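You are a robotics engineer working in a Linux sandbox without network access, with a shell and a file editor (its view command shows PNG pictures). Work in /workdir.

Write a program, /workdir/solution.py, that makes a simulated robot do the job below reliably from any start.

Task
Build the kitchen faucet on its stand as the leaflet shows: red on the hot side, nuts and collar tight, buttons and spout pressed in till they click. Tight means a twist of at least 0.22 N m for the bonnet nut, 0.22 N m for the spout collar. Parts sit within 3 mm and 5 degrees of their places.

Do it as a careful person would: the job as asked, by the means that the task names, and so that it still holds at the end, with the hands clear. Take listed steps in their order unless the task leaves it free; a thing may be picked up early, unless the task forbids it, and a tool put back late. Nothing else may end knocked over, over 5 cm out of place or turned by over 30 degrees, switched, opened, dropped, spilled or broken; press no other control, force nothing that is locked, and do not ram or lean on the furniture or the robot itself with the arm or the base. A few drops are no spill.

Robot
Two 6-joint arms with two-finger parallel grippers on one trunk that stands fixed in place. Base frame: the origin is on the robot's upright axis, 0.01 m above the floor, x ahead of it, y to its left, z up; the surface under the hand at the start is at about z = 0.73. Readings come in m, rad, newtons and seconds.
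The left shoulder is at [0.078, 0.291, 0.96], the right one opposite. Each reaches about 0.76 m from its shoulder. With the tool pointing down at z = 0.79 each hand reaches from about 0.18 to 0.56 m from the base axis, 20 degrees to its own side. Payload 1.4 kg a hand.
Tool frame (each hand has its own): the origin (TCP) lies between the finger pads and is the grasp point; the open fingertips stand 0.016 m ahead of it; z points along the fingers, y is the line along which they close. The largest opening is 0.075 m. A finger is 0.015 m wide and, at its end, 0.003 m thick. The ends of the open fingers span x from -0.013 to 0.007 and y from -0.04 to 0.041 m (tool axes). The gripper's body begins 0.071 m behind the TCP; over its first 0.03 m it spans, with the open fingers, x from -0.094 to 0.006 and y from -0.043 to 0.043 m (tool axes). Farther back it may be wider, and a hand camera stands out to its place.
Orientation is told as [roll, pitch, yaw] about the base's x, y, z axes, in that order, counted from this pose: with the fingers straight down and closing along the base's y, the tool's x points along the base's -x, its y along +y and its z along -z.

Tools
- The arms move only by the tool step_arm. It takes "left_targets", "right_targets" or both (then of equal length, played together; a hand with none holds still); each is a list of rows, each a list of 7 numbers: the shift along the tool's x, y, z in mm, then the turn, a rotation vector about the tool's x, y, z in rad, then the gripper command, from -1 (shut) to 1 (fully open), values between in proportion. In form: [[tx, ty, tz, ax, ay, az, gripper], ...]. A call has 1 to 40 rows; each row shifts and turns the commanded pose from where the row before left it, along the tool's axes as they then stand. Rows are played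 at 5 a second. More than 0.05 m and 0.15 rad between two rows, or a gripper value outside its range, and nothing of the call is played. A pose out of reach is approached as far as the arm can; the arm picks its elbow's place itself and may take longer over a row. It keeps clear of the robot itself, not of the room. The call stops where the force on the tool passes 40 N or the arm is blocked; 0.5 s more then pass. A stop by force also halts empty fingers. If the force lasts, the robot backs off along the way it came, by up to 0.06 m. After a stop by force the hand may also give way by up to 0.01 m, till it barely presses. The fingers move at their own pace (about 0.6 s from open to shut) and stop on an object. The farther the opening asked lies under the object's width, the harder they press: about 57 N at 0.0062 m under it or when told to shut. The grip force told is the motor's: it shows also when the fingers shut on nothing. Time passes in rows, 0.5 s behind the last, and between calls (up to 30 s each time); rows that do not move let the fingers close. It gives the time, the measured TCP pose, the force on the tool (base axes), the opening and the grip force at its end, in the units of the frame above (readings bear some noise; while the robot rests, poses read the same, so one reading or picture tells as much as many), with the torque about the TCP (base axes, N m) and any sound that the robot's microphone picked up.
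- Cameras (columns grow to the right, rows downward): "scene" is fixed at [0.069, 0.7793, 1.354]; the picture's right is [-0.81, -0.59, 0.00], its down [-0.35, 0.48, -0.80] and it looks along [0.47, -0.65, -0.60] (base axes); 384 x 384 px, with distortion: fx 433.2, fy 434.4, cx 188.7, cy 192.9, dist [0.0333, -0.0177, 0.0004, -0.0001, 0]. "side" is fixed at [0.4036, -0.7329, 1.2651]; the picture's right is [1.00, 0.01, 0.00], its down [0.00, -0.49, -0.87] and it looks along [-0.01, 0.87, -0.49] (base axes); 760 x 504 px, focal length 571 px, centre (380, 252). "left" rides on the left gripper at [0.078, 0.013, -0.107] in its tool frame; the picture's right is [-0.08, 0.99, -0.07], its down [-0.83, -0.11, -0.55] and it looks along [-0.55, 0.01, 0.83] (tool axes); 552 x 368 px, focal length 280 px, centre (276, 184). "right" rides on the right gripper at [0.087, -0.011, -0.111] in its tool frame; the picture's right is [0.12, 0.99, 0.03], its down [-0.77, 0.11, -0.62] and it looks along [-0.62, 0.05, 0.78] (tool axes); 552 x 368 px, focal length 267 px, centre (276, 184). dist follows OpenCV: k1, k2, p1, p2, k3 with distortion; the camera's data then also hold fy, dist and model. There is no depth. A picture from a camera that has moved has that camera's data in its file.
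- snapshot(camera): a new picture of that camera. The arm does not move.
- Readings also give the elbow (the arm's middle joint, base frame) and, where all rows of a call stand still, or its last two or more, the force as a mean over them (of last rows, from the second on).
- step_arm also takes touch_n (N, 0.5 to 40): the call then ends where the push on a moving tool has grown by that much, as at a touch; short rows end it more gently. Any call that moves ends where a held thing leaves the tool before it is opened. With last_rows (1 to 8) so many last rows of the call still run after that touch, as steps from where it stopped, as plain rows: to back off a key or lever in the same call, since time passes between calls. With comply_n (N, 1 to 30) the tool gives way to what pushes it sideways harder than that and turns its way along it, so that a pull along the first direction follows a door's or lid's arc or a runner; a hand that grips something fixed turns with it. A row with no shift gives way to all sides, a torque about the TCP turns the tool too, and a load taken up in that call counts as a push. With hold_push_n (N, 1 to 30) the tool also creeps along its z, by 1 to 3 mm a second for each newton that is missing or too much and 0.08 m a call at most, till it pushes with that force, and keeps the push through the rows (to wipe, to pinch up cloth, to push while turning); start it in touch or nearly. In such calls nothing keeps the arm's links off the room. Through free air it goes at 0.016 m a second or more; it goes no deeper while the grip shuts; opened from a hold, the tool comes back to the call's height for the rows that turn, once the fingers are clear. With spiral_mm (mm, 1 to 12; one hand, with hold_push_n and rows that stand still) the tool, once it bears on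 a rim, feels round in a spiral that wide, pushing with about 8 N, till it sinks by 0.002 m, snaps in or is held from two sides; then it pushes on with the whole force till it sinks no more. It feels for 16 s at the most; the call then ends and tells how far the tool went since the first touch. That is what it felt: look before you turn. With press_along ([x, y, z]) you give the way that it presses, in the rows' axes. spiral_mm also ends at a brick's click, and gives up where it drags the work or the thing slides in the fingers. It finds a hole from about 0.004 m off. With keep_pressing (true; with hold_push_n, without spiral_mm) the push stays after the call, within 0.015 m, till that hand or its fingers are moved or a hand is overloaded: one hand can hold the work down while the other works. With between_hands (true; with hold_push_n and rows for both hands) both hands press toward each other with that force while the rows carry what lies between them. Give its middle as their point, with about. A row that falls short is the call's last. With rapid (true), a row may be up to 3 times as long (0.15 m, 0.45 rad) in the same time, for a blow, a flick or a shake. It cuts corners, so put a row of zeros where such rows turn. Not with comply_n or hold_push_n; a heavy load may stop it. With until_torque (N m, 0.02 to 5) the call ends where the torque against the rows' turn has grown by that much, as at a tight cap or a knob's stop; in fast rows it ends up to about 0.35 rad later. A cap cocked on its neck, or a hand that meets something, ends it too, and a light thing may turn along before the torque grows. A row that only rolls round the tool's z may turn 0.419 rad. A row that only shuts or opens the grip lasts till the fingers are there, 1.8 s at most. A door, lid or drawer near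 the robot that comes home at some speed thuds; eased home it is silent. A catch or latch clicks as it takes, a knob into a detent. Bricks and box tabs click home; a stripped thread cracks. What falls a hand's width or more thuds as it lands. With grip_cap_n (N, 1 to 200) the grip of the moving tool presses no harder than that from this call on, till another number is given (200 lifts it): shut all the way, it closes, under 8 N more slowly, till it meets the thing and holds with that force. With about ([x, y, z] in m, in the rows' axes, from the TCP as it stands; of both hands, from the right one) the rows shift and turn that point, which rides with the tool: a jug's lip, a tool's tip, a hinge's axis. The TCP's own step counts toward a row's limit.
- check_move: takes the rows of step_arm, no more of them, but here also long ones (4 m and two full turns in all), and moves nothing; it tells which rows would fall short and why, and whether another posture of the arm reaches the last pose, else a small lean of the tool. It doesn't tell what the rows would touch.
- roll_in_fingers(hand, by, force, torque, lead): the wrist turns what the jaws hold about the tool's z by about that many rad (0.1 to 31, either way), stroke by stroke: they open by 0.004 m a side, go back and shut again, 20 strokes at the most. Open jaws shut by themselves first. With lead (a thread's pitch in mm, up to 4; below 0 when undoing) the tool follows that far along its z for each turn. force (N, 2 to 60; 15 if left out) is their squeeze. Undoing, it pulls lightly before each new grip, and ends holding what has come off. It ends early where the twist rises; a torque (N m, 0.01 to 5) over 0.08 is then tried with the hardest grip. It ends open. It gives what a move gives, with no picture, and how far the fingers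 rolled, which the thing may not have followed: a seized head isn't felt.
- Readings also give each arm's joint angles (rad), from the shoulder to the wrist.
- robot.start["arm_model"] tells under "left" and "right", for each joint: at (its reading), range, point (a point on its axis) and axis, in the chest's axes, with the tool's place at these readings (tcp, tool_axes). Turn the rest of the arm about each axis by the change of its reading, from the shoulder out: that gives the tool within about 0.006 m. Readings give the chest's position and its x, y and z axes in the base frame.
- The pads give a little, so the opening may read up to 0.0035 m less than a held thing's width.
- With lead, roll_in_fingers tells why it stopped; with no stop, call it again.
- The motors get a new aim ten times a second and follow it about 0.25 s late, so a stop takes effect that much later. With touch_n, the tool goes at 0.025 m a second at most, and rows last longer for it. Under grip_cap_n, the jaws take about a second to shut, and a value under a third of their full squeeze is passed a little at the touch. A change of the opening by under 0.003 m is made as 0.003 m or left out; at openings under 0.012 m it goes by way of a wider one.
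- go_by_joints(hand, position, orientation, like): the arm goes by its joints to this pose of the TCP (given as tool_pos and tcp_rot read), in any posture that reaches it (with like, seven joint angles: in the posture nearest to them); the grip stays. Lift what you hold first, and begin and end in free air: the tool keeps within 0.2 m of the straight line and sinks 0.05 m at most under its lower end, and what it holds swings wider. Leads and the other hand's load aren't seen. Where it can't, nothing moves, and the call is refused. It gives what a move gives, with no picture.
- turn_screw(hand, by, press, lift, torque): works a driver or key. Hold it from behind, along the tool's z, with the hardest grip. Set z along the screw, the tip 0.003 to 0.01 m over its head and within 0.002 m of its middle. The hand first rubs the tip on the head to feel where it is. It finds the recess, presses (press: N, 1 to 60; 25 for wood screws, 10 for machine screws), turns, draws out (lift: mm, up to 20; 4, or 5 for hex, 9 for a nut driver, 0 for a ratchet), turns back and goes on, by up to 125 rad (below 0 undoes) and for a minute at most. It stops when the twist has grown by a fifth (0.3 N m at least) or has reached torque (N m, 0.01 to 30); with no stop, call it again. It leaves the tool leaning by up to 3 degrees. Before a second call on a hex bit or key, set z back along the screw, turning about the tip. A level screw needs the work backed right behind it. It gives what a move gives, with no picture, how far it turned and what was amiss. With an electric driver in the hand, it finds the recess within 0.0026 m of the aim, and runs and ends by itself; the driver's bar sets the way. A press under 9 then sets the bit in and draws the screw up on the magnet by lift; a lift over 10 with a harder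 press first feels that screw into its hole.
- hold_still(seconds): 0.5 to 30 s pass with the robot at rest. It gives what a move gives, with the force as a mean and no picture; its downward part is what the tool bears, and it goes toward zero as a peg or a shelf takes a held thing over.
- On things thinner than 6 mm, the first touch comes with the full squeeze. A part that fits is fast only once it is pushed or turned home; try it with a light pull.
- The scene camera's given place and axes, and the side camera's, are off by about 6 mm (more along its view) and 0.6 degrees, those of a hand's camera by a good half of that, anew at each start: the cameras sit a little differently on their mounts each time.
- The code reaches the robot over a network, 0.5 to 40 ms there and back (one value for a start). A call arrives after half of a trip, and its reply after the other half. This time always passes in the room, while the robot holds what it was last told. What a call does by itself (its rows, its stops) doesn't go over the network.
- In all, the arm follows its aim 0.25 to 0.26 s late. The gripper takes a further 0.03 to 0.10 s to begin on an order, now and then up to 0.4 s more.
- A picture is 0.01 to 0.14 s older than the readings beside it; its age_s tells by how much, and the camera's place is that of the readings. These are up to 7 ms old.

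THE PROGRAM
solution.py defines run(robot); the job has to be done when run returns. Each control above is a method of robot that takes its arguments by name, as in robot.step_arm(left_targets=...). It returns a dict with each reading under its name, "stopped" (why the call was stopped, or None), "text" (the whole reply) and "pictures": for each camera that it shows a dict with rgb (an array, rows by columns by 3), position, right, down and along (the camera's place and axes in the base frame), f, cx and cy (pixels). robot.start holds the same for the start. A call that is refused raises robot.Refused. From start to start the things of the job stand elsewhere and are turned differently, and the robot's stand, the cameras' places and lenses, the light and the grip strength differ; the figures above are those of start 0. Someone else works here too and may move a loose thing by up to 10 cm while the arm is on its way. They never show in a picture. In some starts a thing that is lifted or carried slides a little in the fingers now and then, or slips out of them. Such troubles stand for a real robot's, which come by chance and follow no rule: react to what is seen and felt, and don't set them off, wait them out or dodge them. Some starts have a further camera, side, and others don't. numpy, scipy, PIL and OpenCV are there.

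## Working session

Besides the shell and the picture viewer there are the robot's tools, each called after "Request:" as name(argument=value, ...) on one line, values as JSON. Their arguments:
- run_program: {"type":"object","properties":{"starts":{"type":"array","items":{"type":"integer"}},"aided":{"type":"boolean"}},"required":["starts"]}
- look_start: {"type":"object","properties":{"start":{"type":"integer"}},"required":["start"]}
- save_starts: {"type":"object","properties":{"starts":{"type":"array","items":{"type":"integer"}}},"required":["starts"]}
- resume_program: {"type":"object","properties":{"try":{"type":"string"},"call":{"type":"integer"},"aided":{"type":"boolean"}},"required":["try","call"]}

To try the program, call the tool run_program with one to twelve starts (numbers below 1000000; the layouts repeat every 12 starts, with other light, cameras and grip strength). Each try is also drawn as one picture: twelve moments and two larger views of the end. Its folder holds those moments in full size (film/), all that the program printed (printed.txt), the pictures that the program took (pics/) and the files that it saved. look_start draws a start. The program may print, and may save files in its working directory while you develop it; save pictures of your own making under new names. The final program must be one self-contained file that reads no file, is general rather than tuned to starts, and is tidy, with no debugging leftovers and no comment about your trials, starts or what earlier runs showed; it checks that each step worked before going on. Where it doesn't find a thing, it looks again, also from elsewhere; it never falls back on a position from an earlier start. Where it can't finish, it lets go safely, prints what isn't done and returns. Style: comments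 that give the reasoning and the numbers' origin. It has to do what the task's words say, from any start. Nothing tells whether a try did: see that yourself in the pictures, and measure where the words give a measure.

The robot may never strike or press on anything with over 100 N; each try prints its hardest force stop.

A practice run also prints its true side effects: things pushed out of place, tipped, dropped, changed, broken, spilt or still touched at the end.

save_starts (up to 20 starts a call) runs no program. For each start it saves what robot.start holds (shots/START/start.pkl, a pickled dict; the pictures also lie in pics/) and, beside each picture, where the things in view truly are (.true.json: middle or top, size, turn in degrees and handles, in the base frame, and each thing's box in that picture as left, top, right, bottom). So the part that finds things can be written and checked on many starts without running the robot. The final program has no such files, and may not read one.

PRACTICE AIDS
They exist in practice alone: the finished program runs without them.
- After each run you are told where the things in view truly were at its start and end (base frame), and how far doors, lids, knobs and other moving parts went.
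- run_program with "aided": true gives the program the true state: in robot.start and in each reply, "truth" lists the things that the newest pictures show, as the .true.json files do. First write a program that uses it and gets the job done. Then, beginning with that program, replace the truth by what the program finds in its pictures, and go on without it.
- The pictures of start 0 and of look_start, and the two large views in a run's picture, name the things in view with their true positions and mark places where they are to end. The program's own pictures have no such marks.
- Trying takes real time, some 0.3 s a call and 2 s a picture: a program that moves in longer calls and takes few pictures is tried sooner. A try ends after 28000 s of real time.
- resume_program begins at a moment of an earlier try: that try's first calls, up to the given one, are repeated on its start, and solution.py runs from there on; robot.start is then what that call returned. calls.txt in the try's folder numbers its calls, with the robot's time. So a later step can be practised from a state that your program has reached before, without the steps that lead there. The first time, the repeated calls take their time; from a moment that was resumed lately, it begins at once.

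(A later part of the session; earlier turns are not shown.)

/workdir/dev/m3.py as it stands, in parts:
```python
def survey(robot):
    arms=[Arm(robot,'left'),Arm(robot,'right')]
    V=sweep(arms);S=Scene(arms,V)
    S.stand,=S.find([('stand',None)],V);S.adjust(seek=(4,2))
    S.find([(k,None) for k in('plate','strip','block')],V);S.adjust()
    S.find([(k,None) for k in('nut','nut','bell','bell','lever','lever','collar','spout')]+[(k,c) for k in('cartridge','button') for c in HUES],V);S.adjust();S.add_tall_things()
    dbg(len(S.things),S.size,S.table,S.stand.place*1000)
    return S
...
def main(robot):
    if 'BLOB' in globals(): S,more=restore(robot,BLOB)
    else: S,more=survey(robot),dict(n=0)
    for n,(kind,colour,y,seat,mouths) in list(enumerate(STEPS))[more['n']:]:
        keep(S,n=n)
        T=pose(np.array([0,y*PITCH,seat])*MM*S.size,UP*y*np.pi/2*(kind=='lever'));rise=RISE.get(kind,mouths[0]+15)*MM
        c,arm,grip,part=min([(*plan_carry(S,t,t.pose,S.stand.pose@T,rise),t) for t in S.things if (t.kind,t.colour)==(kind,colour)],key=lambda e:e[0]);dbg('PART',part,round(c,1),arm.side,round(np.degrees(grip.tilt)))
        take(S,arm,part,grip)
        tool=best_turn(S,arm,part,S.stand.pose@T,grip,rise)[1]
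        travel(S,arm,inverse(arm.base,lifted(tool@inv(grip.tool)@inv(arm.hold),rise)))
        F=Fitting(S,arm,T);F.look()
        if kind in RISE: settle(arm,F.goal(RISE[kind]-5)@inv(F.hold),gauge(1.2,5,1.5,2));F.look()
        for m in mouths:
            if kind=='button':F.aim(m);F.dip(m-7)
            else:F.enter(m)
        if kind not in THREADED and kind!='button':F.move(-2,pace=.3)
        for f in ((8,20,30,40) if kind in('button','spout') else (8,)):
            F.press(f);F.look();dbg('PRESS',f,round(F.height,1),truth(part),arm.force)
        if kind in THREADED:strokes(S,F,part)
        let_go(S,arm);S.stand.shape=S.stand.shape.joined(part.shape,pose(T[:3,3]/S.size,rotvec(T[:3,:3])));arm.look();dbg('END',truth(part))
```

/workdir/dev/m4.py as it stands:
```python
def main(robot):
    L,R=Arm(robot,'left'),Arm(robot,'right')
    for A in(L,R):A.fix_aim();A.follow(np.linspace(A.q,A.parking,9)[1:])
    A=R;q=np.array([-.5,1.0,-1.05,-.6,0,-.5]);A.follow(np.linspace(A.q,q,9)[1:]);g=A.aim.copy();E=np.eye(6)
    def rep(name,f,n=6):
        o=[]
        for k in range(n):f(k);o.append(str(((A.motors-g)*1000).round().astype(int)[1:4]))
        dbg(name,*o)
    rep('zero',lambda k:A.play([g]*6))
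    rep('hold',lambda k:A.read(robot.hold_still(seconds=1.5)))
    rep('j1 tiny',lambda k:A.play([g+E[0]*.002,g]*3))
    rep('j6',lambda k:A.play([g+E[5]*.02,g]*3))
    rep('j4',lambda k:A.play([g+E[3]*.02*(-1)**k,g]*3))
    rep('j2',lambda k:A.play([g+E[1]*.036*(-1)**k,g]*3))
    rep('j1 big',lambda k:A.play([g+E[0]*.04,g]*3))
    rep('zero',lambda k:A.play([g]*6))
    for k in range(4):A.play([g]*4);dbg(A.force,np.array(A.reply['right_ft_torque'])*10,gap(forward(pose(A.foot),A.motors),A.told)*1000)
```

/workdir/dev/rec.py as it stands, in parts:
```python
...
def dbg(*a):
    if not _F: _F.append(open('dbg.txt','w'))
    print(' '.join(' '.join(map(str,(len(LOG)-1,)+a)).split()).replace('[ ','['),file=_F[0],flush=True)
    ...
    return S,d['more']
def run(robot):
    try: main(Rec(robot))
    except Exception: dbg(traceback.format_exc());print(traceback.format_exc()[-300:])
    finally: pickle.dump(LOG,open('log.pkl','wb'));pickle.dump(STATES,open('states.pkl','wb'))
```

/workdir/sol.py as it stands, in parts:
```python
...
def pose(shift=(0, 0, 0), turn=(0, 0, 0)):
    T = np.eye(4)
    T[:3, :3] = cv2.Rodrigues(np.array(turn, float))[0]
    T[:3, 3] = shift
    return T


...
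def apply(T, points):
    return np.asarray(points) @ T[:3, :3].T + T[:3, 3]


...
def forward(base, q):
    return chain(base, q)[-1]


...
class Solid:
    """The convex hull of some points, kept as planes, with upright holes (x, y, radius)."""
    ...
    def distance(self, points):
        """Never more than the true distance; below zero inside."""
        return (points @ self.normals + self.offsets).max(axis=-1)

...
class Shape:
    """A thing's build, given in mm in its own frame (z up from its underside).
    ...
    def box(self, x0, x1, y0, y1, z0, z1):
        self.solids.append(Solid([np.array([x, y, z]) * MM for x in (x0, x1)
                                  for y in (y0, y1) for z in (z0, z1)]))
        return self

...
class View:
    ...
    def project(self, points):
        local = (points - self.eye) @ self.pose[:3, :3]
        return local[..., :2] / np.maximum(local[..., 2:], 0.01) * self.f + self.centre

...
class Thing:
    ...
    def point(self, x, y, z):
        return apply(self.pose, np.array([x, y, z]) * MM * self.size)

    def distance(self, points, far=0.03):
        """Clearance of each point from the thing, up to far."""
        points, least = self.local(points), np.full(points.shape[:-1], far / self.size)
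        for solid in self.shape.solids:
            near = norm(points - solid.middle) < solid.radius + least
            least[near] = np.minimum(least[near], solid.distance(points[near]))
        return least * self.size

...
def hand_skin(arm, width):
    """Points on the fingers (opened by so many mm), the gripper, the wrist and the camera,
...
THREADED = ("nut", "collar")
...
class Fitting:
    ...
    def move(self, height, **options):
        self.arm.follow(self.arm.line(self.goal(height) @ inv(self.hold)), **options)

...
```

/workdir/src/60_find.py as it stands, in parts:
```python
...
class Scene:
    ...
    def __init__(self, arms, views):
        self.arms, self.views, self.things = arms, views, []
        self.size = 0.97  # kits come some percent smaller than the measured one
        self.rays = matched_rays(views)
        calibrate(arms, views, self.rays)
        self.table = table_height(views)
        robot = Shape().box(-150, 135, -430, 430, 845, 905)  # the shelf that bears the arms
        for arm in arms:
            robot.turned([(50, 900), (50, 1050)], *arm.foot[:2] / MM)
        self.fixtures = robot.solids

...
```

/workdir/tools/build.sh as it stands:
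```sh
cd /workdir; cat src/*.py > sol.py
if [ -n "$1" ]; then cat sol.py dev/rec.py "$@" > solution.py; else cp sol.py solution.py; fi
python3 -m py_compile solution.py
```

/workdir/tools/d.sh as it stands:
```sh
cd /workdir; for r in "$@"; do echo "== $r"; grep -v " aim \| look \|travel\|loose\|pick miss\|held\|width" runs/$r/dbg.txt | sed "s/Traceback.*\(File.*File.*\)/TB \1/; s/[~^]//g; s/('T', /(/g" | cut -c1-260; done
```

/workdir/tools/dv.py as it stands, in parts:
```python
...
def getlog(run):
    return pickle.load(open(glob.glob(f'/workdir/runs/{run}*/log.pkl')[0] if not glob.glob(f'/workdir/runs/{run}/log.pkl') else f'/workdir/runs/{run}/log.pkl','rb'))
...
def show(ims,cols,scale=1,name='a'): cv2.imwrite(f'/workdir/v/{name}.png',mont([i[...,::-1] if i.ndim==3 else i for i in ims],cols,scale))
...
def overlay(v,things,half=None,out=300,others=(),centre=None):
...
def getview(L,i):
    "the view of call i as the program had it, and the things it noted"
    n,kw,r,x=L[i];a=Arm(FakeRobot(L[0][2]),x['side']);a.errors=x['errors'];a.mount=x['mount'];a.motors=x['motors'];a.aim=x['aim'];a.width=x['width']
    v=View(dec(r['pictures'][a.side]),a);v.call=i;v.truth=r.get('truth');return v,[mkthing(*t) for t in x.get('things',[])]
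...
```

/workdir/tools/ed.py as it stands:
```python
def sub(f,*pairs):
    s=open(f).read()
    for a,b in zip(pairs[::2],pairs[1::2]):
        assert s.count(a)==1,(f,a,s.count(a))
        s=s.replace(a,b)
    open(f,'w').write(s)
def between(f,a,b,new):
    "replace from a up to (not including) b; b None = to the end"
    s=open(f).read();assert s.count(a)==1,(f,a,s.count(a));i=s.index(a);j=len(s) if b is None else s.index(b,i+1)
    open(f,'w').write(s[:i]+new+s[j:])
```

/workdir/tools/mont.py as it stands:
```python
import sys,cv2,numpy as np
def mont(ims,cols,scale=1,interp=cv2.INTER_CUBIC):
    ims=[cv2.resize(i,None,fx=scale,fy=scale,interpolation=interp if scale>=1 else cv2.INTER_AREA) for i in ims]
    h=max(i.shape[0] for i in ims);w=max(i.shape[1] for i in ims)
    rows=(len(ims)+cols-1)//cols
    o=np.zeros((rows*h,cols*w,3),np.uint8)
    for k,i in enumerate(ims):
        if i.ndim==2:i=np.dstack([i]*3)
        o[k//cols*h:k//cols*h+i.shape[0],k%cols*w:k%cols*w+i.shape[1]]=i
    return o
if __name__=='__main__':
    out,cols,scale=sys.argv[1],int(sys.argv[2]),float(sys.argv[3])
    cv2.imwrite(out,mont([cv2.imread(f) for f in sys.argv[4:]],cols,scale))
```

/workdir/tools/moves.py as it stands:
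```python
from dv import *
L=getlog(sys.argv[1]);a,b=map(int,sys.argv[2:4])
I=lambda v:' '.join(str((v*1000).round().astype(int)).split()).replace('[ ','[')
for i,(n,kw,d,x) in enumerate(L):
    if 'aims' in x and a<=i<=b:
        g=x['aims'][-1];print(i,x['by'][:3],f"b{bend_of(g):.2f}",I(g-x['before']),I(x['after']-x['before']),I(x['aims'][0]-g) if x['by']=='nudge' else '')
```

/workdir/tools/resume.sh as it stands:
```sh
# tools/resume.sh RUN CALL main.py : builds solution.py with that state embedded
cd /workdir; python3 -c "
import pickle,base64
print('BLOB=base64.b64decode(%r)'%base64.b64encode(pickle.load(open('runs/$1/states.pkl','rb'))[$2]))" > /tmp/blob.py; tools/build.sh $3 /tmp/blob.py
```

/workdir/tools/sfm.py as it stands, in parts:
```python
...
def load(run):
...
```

```bash
cd /workdir && ls -ld --time-style=full-iso runs/009_start0/film.png runs/01*/film.png solution.py dev/m4.py tools/ed.py tools/moves.py v/a.png | awk '{print $7,$9}' | cut -c1-8,19- | sort; grep " look " runs/014_start9/dbg.txt | sed -n 20,50p | tr '\n' ';'; ./py tools/moves.py 014_start0 139 143;./py tools/moves.py 014_start0 163 167
```

```text
00:00:00 runs/009_start0/film.png
00:00:00 runs/010_start0/film.png
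00:00:00 runs/010_start7/film.png
00:00:00 runs/011_start0/film.png
00:00:00 runs/011_start7/film.png
00:00:00 runs/012_start7/film.png
00:00:00 runs/013_start0/film.png
00:00:00 runs/013_start5/film.png
00:00:00 runs/014_start0/film.png
00:00:00 runs/014_start9/film.png
09:07:18 tools/ed.py
17:03:03 dev/m4.py
17:15:29 tools/moves.py
17:16:23 v/a.png
17:19:58 solution.py
116 look 0.69 0.84 h 33.9 [-1.8 0. ] [17 9 0];118 look 0.71 0.71 h 22.7 [1.2 2.2] [4 -10 0];121 look 0.80 0.50 h -1.0 [0.9 -0.7] [-1 -7 4];138 look 0.57 0.60 h 44.3 [1.4 3.3] [4 -4 -7];140 look 0.62 0.60 h 30.6 [0.9 2.6] [1 1 3];142 look 0.61 0.60 h 29.6 [-0.8 1.2] [-7 0 7];144 look 0.59 0.60 h 28.7 [-0.9 0.5] [-5 2 9];146 look 0.60 0.61 h 28.9 [-3.1 0.8] [-5 10 16];148 look 0.59 0.57 h 28.2 [-2.2 0.8] [-17 13 -20];150 look 0.60 0.59 h 29.0 [-0.9 -0. ] [-13 6 -8];152 look 0.59 0.60 h 28.9 [-1.9 -0.4] [-4 3 33];154 look 0.59 0.60 h 29.0 [-1.7 0.4] [-4 0 28];156 look 0.54 0.59 h 21.3 [-0.7 1. ] [-7 -19 25];158 look 0.58 0.61 h 26.3 [1.3 0.9] [-2 9 1];160 look 0.59 0.61 h 25.7 [-0.3 -0.1] [6 15 36];162 look 0.61 0.60 h 26.8 [-0.4 -0.2] [2 12 33];164 look 0.58 0.60 h 27.7 [-2. 0.3] [2 17 22];166 look 0.61 0.59 h 28.0 [-1.5 0.7] [-4 15 3];168 look 0.58 0.60 h 29.4 [-2.2 0.5] [0 26 6];170 look 0.55 0.59 h 20.6 [-0. 0.2] [-2 10 0];172 look 0.57 0.60 h 28.9 [1.9 -0.3] [-4 -1 7];174 look 0.62 0.57 h 27.9 [0.2 -0.4] [-4 2 7];176 look 0.59 0.58 h 27.7 [-2. 0.3] [-2 7 1];178 look 0.60 0.58 h 28.3 [-1.9 0.8] [-6 6 -9];180 look 0.60 0.60 h 28.8 [-1.7 0.8] [-4 11 -9];182 look 0.59 0.59 h 28.1 [-2.2 0.3] [-2 8 6];184 look 0.58 0.58 h 28.2 [-1.7 0.1] [-6 14 -10];186 look 0.54 0.57 h 20.3 [0.2 -0.4] [-9 0 -10];189 look 0.51 0.56 h 15.6 [0.4 -0.5] [-5 -1 -2];207 look 0.53 0.60 h 33.5 [5.5 -3.8] [0 -7 -14];209 look 0.56 0.58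 h 31.9 [-2.7 0.5] [19 12 -8];139 dip b0.98 [0 35 -1 1 -1 -1] [0 28 -1 -3 3 0] 
141 fol b1.03 [3 13 50 -70 -11 -9] [1 -2 22 -30 -8 -7] 
142 pre b1.02 [0 38 19 -34 17 0] [0 0 0 0 3 0] 
163 dip b0.66 [0 36 -1 -1 0 -1] [0 25 -3 -5 2 0] 
165 fol b0.73 [-2 -3 74 -76 1 -15] [-2 -28 57 -49 0 -9] 
166 pre b0.74 [0 47 26 16 -1 0] [0 2 0 3 2 2] 
```

```bash
cd /workdir
PYTHONPATH=tools python3 - <<'E'
from ed import *
sub('dev/rec.py','''def run(robot):
''','''def run(robot):
    import threading,_thread
    dog=threading.Timer(3600,_thread.interrupt_main);dog.daemon=True;dog.start()
''',"except Exception: dbg(traceback.format_exc());print(traceback.format_exc()[-300:])","except BaseException: dbg(traceback.format_exc());print(traceback.format_exc()[-80:])","    finally: pickle","    finally: dog.cancel();dbg('real s',round(time.time()-_T0));pickle")
E
cat > /tmp/a.py <<'E'
from dv import *
L=getlog('014_start0');st=pickle.loads(pickle.load(open('runs/014_start0/states.pkl','rb'))[171])
v,_=getview(L,173);a=v.arm
for i in(172,174,175,176):
  x=L[i][3]
  if 'aims' not in x: continue
  for q in x['aims'][[0,1,2,-1]]:
    T=forward(pose(a.foot),q);sk=hand_skin(a,58);P=apply(T,sk);D=[Solid(f).distance(P) for f in st['fixtures'][:2]]
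    print(i,x['by'],q.round(2),T[:3,3]*1000,[(round(d.min()*1000),(sk[d.argmin()]*1000).round()) for d in D])
E
./py /tmp/a.py | tr -s ' ' | sed 's/array//g'
```

```text
172 follow [-0.5 0.9 -0.7 -0.5 0. 0.2] [495.2 55. 879.4] [(250, ([ 94., 3., -111.])), (330, ([ 92., 27., -113.]))]
172 follow [-0.5 0.9 -0.7 -0.5 0. 0.2] [497.5 74.4 881.5] [(250, ([ 94., 3., -111.])), (324, ([ 92., 27., -113.]))]
172 follow [-0.4 0.8 -0.6 -0.5 0. 0.2] [498. 102.1 884.4] [(249, ([ 94., 3., -111.])), (312, ([ 92., 27., -113.]))]
172 follow [ 0.5 -0. 1.1 -1.1 0.1 0.6] [229.3 367. 799.5] [(21, ([ 92., 27., -113.])), (47, ([ 92., 27., -113.]))]
174 follow [ 0.4 0. 1.1 -1.2 0.1 0.6] [222.1 361.8 786.6] [(16, ([ 92., 27., -113.])), (43, ([ 92., 27., -113.]))]
174 follow [ 0.4 0.1 1.1 -1.2 0.1 0.6] [221.9 363.1 779.3] [(15, ([ 92., 27., -113.])), (42, ([ 92., 27., -113.]))]
174 follow [ 0.5 0.1 1.1 -1.3 0.1 0.6] [222.1 364. 773. ] [(15, ([ 92., 27., -113.])), (42, ([ 92., 27., -113.]))]
174 follow [ 0.4 0.1 1.1 -1.3 0.1 0.6] [230.1 366.9 774.7] [(21, ([ 92., 27., -113.])), (47, ([ 92., 27., -113.]))]
175 nudge [ 0.4 0. 1.1 -1.3 0.1 0.7] [235.3 372.3 780.3] [(25, ([ 92., 27., -113.])), (52, ([ 92., 27., -113.]))]
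175 nudge [ 0.4 0.1 1.1 -1.3 0.1 0.6] [230. 366.9 774.6] [(20, ([ 92., 27., -113.])), (47, ([ 92., 27., -113.]))]
175 nudge [ 0.4 0. 1.1 -1.3 0.1 0.7] [235.3 372.3 780.3] [(25, ([ 92., 27., -113.])), (52, ([ 92., 27., -113.]))]
175 nudge [ 0.4 0.1 1.1 -1.3 0.1 0.6] [230. 366.9 774.6] [(20, ([ 92., 27., -113.])), (47, ([ 92., 27., -113.]))]
176 follow [ 0.5 0.1 1.1 -1.3 0.1 0.6] [222.9 364.8 765.5] [(15, ([ 92., 27., -113.])), (42, ([ 92., 27., -113.]))]
176 follow [ 0.4 0.1 1.1 -1.4 0.1 0.6] [222.5 363.4 758.1] [(14, ([ 92., 27., -113.])), (41, ([ 92., 27., -113.]))]
176 follow [ 0.4 0.2 1.1 -1.4 0.1 0.6] [222.3 362.4 753.6] [(14, ([ 92., 27., -113.])), (44, ([ 90., 25., -114.]))]
176 follow [ 0.4 0.2 1.1 -1.4 0.1 0.6] [229.8 366.9 757.8] [(21, ([ 92., 27., -113.])), (47, ([ 92., 27., -113.]))]
```

```bash
cd /workdir && PYTHONPATH=tools python3 - <<'E'
from ed import *
sub('src/60_find.py','''        robot = Shape().box(-150, 135, -430, 430, 845, 905)  # the shelf that bears the arms
''','''        # The shelf and the arms' feet, with the 18 mm that the robot wants to keep from them.
        robot = Shape().box(-150, 153, -448, 448, 827, 923)
''','[(50, 900), (50, 1050)]','[(62, 900), (62, 1050)]')
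sub('dev/m3.py',"        if kind not in THREADED and kind!='button':F.move(-2,pace=.3)","        if kind in('plate','bell'):F.move(-2,pace=.3)","((8,20,30,40) if kind in('button','spout') else (8,))","((8,15,22,30,40) if kind in('button','spout','cartridge','lever') else (8,))")
E
tools/resume.sh 014_start0 114 dev/m3.py; sed -n 113,116p runs/014_start0/calls.txt | cut -c1-100
```

```text
113 231.7 s step_arm
114 231.7 s snapshot
115 239.2 s step_arm
116 239.2 s snapshot
```

Request:
resume_program(try="014_start0", call=114, aided=true)

```text
start 0: the program ran to its end; ended at 329 s after 73 calls; force stops 0; side effects: none; picture: runs/015_start0/film.png
truly, at the start (base frame, m): deck plate middle [0.591, 0.14, 0.748], turned -79.0 degrees; hot cartridge middle [0.318, 0.411, 0.761], turned 73.0 degrees; trim bell middle [0.548, -0.078, 0.747], turned -118.0 degrees; faucet lever middle [0.342, 0.079, 0.738], turned 149.0 degrees; cold cartridge middle [0.525, 0.473, 0.761], turned -48.0 degrees; trim bell middle [0.397, -0.263, 0.747], turned 13.0 degrees; faucet lever middle [0.37, -0.053, 0.738], turned 108.0 degrees; bonnet nut middle [0.229, 0.372, 0.739], turned -168.0 degrees; hot button middle [0.532, 0.294, 0.736], turned -15.0 degrees; bonnet nut middle [0.386, 0.131, 0.739], turned -21.0 degrees; cold button middle [0.486, 0.432, 0.736], turned -110.0 degrees; spout collar middle [0.408, 0.36, 0.743], turned -81.0 degrees; gooseneck spout middle [0.637, -0.205, 0.821], turned -173.0 degrees
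truly, at the end (base frame, m): deck plate middle [0.476, 0.141, 0.778], turned -83.0 degrees; hot cartridge middle [0.463, 0.242, 0.809], turned 97.0 degrees; trim bell middle [0.548, -0.078, 0.747], turned -118.0 degrees; faucet lever middle [0.342, 0.079, 0.738], turned 149.0 degrees; cold cartridge middle [0.489, 0.042, 0.808], turned -82.0 degrees; trim bell middle [0.397, -0.263, 0.747], turned 13.0 degrees; faucet lever middle [0.37, -0.053, 0.738], turned 108.0 degrees; bonnet nut middle [0.229, 0.372, 0.739], turned -168.0 degrees; hot button middle [0.532, 0.294, 0.736], turned -15.0 degrees; bonnet nut middle [0.386, 0.131, 0.739], turned -21.0 degrees; cold button middle [0.486, 0.432, 0.736], turned -110.0 degrees; spout collar middle [0.408, 0.36, 0.743], turned -81.0 degrees; gooseneck spout middle [0.637, -0.205, 0.821], turned -173.0 degrees
 f"the {self.side} arm fell short")
<run_path>.Trouble: the left arm fell short
```

```bash
cd /workdir && tools/d.sh $(ls runs | tail -1)
```

```text
== 015_start0
0 STATE {'n': 1}
0 PART red cartridge 1.1 left 0
18 DIP 24 -6.8 0.0 (463, 243, 64, 97.0, 2)
20 PRESS 8 17.0 (463, 243, 64, 97.0, 2) [-0.5 -0.7 3.9]
22 PRESS 15 12.3 (464, 243, 59, 97.0, 2) [-0.5 0.1 11.2]
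24 PRESS 22 2.0 (464, 243, 48, 97.0, 2) [1.4 0.3 15.4]
26 PRESS 30 1.9 (464, 243, 48, 97.0, 2) [0.8 -0.2 27.3]
28 PRESS 40 -0.2 (463, 242, 48, 97.0, 2) [-3. 0.1 35.9]
32 END (463, 242, 48, 97.0, 1)
32 STATE {'n': 2}
32 PART blue cartridge 1.5 left 15
54 DIP 24 -7.4 0.0 (489, 42, 65, -82.0, 1)
56 PRESS 8 17.4 (489, 42, 64, -82.0, 1) [2.1 -0.2 5.4]
58 PRESS 15 11.5 (489, 42, 60, -82.0, 1) [2.6 -0.4 12.6]
60 PRESS 22 0.2 (489, 42, 48, -82.0, 1) [1.2 -0.3 21.1]
62 PRESS 30 -1.4 (489, 42, 48, -82.0, 1) [0.9 0. 27.5]
64 PRESS 40 -2.1 (489, 42, 48, -82.0, 0) [-2.9 0.4 38.5]
68 END (489, 42, 48, -82.0, 0)
68 STATE {'n': 3}
68 PART nut 0.5 left 10
73 >> step_arm ["left hand out of reach, approached as far as the arm can: row 2 (row 2: the arm would meet the robot's body; short by 0.007 m and 0.017 rad)"]
73 TB File "solution.py", line 1656, in _play2 try: _play(self,aims,**k)  File "solution.py", line 250, in play raise Trouble(reply["stopped"] or f"the {self.side} arm fell short") <run_path>.Trouble: the left arm fell short
73 real s 313
```

```bash
cd /workdir && PYTHONPATH=tools python3 - <<'E'
from ed import *
sub('dev/m3.py',"    else: S,more=survey(robot),dict(n=0)\n","    else: S,more=survey(robot),dict(n=0)\n    S.fixtures[0]=Shape().box(-150,153,-448,448,827,923).solids[0]\n")
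E
tools/resume.sh 015_start0 68 dev/m3.py; tail -7 runs/015_start0/calls.txt | cut -c1-100
```

```text
181 317.1 s step_arm
182 317.1 s snapshot
183 324.4 s step_arm
184 324.4 s snapshot
185 326.6 s step_arm
186 328.2 s step_arm
187 329.2 s step_arm
```

Request:
resume_program(try="015_start0", call=182, aided=true)

```text
start 0: the program ran to its end; ended at 559 s after 126 calls; force stops 0; side effects: fct cartridge hot is still touched; fct nut0 is still touched; picture: runs/016_start0/film.png
truly, at the start (base frame, m): deck plate middle [0.591, 0.14, 0.748], turned -79.0 degrees; hot cartridge middle [0.318, 0.411, 0.761], turned 73.0 degrees; trim bell middle [0.548, -0.078, 0.747], turned -118.0 degrees; faucet lever middle [0.342, 0.079, 0.738], turned 149.0 degrees; cold cartridge middle [0.525, 0.473, 0.761], turned -48.0 degrees; trim bell middle [0.397, -0.263, 0.747], turned 13.0 degrees; faucet lever middle [0.37, -0.053, 0.738], turned 108.0 degrees; bonnet nut middle [0.229, 0.372, 0.739], turned -168.0 degrees; hot button middle [0.532, 0.294, 0.736], turned -15.0 degrees; bonnet nut middle [0.386, 0.131, 0.739], turned -21.0 degrees; cold button middle [0.486, 0.432, 0.736], turned -110.0 degrees; spout collar middle [0.408, 0.36, 0.743], turned -81.0 degrees; gooseneck spout middle [0.637, -0.205, 0.821], turned -173.0 degrees
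truly, at the end (base frame, m): deck plate middle [0.476, 0.141, 0.778], turned -83.0 degrees; hot cartridge middle [0.463, 0.242, 0.808], turned 97.0 degrees; trim bell middle [0.548, -0.078, 0.747], turned -118.0 degrees; faucet lever middle [0.342, 0.079, 0.738], turned 149.0 degrees; cold cartridge middle [0.489, 0.042, 0.808], turned -82.0 degrees; trim bell middle [0.397, -0.263, 0.747], turned 13.0 degrees; faucet lever middle [0.37, -0.053, 0.738], turned 108.0 degrees; bonnet nut middle [0.463, 0.243, 0.798], turned 90.0 degrees; hot button middle [0.532, 0.294, 0.736], turned -15.0 degrees; bonnet nut middle [0.386, 0.131, 0.739], turned -21.0 degrees; cold button middle [0.486, 0.432, 0.736], turned -110.0 degrees; spout collar middle [0.408, 0.36, 0.743], turned -81.0 degrees; gooseneck spout middle [0.637, -0.205, 0.821], turned -173.0 degrees; leaflet middle [0.789, 0.292, 0.859], turned -74.0 degrees
hand): the held thing left the tool; the commanded pose is now the measured one
```

```bash
cd /workdir && tools/d.sh $(ls runs | tail -1)
```

```text
== 016_start0
0 STATE {'n': 3}
0 PART nut 0.5 left 10
24 DIP 28 -7.9 0.0 (461, 242, 73, 110.0, 2)
36 DIP 16 3.7 0.0 (465, 242, 74, 110.0, 1)
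38 DIP 16 0.9 3.5 (465, 242, 73, 110.0, 2)
64 DIP 16 -6.6 4.0 (463, 242, 66, 111.0, 2)
66 PRESS 8 6.3 (463, 243, 64, 111.0, 0) [0.2 0.5 4. ]
75 STROKE 3.9000000000000004 [-2.1 -7.8 23.2 9.2 4.2 -18.1] 0.0382 [0.01, -0.01, 0.07] (463, 243, 64, 111.0, 0) (463, 243, 63, -108.0, 0)
85 STROKE 3.9000000000000004 [-1.2 -10.3 22.9 10. 2.2 -19.1] 0.0374 [-0.03, -0.1, 0.08] (463, 243, 63, -108.0, 0) (463, 243, 62, 35.0, 0)
96 STROKE 3.9000000000000004 [-1.1 -9.8 19.6 11.8 5.2 -14.1] 0.0376 [-0.05, -0.15, 0.09] (463, 243, 62, 35.0, 0) (463, 243, 61, -176.0, 0)
107 STROKE 3.9000000000000004 [-1.2 -8.3 19.4 13.5 5.2 -18.1] 0.0374 [-0.01, -0.1, 0.05] (463, 243, 61, -176.0, 0) (463, 243, 60, -25.0, 0)
117 STROKE 3.9000000000000004 [-1.2 -8.9 16. 17.3 4.2 -16. ] 0.0376 [-0.04, 0.03, 0.09] (463, 243, 60, -25.0, 0) (463, 243, 59, 125.0, 0)
126 real s 414
```

```bash
cd /workdir && grep ">>" runs/016_start0/dbg.txt; grep " look " runs/016_start0/dbg.txt | cut -d' ' -f1,3,6- | tr '\n' ';'; cat > /tmp/a.py <<'E'
from dv import *
L=getlog('016_start0')
print(L[-1][2]['text'][:420]);print([L[i][2]['left_width'] for i in(124,126)])
ims=[]
for i in(22,34,36,62,66):
    v,T=getview(L,i);ims+=[overlay(v,T,half=75,out=300,centre=v.project(T[0].point(0,0,10)))]
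show(ims,5)
E
./py /tmp/a.py
```

```text
126 >> step_arm ['stopped in row 30 (left hand): the held thing left the tool; the commanded pose is now the measured one']
14 0.60 65.1 [1.7 -1.8] [0 12 0];16 0.60 59.3 [-0.4 -0.2] [5 12 0];18 0.69 32.5 [1.9 -1. ] [-1 -4 0];20 0.69 32.8 [-1. 0.1] [0 5 0];22 0.69 32.8 [-1.2 0.1] [0 4 0];24 0.69 20.1 [3.1 -0.6] [-4 -19 0];26 0.66 19.9 [-0.9 0.1] [0 -4 0];28 0.64 19.9 [-0.9 0.2] [0 -4 0];30 0.66 19.9 [-0.9 0.1] [0 -5 0];32 0.67 20.0 [-1. 0.1] [0 -4 0];34 0.66 19.8 [-1.1 -0.1] [0 -4 0];36 0.65 19.7 [-1. -0.1] [-1 -7 0];38 0.65 16.9 [-3. 0.3] [-2 -14 0];40 0.67 16.6 [-0.7 0. ] [-3 -24 0];42 0.67 16.9 [-1.4 0.2] [-4 -20 0];44 0.68 18.9 [-1.1 0.2] [-3 -19 0];46 0.70 22.1 [-2.8 0.5] [-1 -9 0];48 0.65 19.8 [-1.6 0.1] [-4 -15 0];50 0.64 19.7 [-1.6 -0. ] [-1 -15 0];52 0.64 20.1 [-2.2 0.5] [0 -12 0];54 0.65 20.2 [-1.5 0.3] [-3 -15 0];56 0.65 20.1 [-1.6 0.2] [-2 -15 0];58 0.64 20.2 [-1.6 0.4] [-2 -15 0];60 0.64 20.2 [-1.6 0.2] [-2 -14 0];62 0.64 20.2 [-1.6 0.2] [-2 -14 0];64 0.69 9.4 [-0.5 -0.1] [-9 -22 0];66 0.66 6.3 [-1. -0.3] [-5 -4 0];time: 559.2
left_tool_pos: [0.4456, 0.2647, 0.8147]
left_tcp_rot: [-0.065, -0.049, -0.899]
left_wrist_force: [0.4, 0.6, -0.3]
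left_ft_torque: [-0.03, 0.01, 0.01]
left_width: 0.0165
left_finger_force: 0.6
left_joint angles: [0.134, 0.705, 0.0, 1.532, 0.913, 1.491, -0.764]
left_elbow: [0.2488, 0.274, 1.1611]
right_tool_pos: [0.2198, -0.5034, 1.041]
right_tcp_rot: [-0.005, -0.156, -0.906]
right_wrist_force: [-0.8, -0.1,
[0.0382, 0.0165]
```

```bash
cd /workdir && ls . src dev tools runs && wc -l src/* dev/*
```

```text
.:
__pycache__
dev
lib0.py
pics
py
runs
shots
sol.py
solution.py
src
start0
tools
v

dev:
m1.py
m2.py
m3.py
m4.py
rec.py

runs:
002_start0
004_start0
004_start1
004_start2
005_start0
005_start1
005_start2
006_start0
006_start1
006_start4
007_start0
008_start0
008_start1
008_start10
008_start11
008_start2
008_start3
008_start4
008_start5
008_start6
008_start7
008_start8
008_start9
009_start0
009_start5
010_start0
010_start5
010_start7
011_start0
011_start7
012_start7
013_start0
013_start5
014_start0
014_start9
015_start0
016_start0

src:
00_head.py
10_kin.py
20_arm.py
30_shapes.py
35_parts.py
40_view.py
50_fit.py
55_calib.py
60_find.py
70_plan.py
75_move.py
80_hand.py

tools:
both.sh
build.sh
d.sh
dv.py
ed.py
mont.py
moves.py
resume.sh
sfm.py
starts.py
   21 src/00_head.py
  129 src/10_kin.py
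  189 src/20_arm.py
  146 src/30_shapes.py
   60 src/35_parts.py
   83 src/40_view.py
  182 src/50_fit.py
  114 src/55_calib.py
  256 src/60_find.py
  112 src/70_plan.py
  143 src/75_move.py
  194 src/80_hand.py
   50 dev/m1.py
   19 dev/m2.py
   48 dev/m3.py
   17 dev/m4.py
   62 dev/rec.py
 1825 total
```

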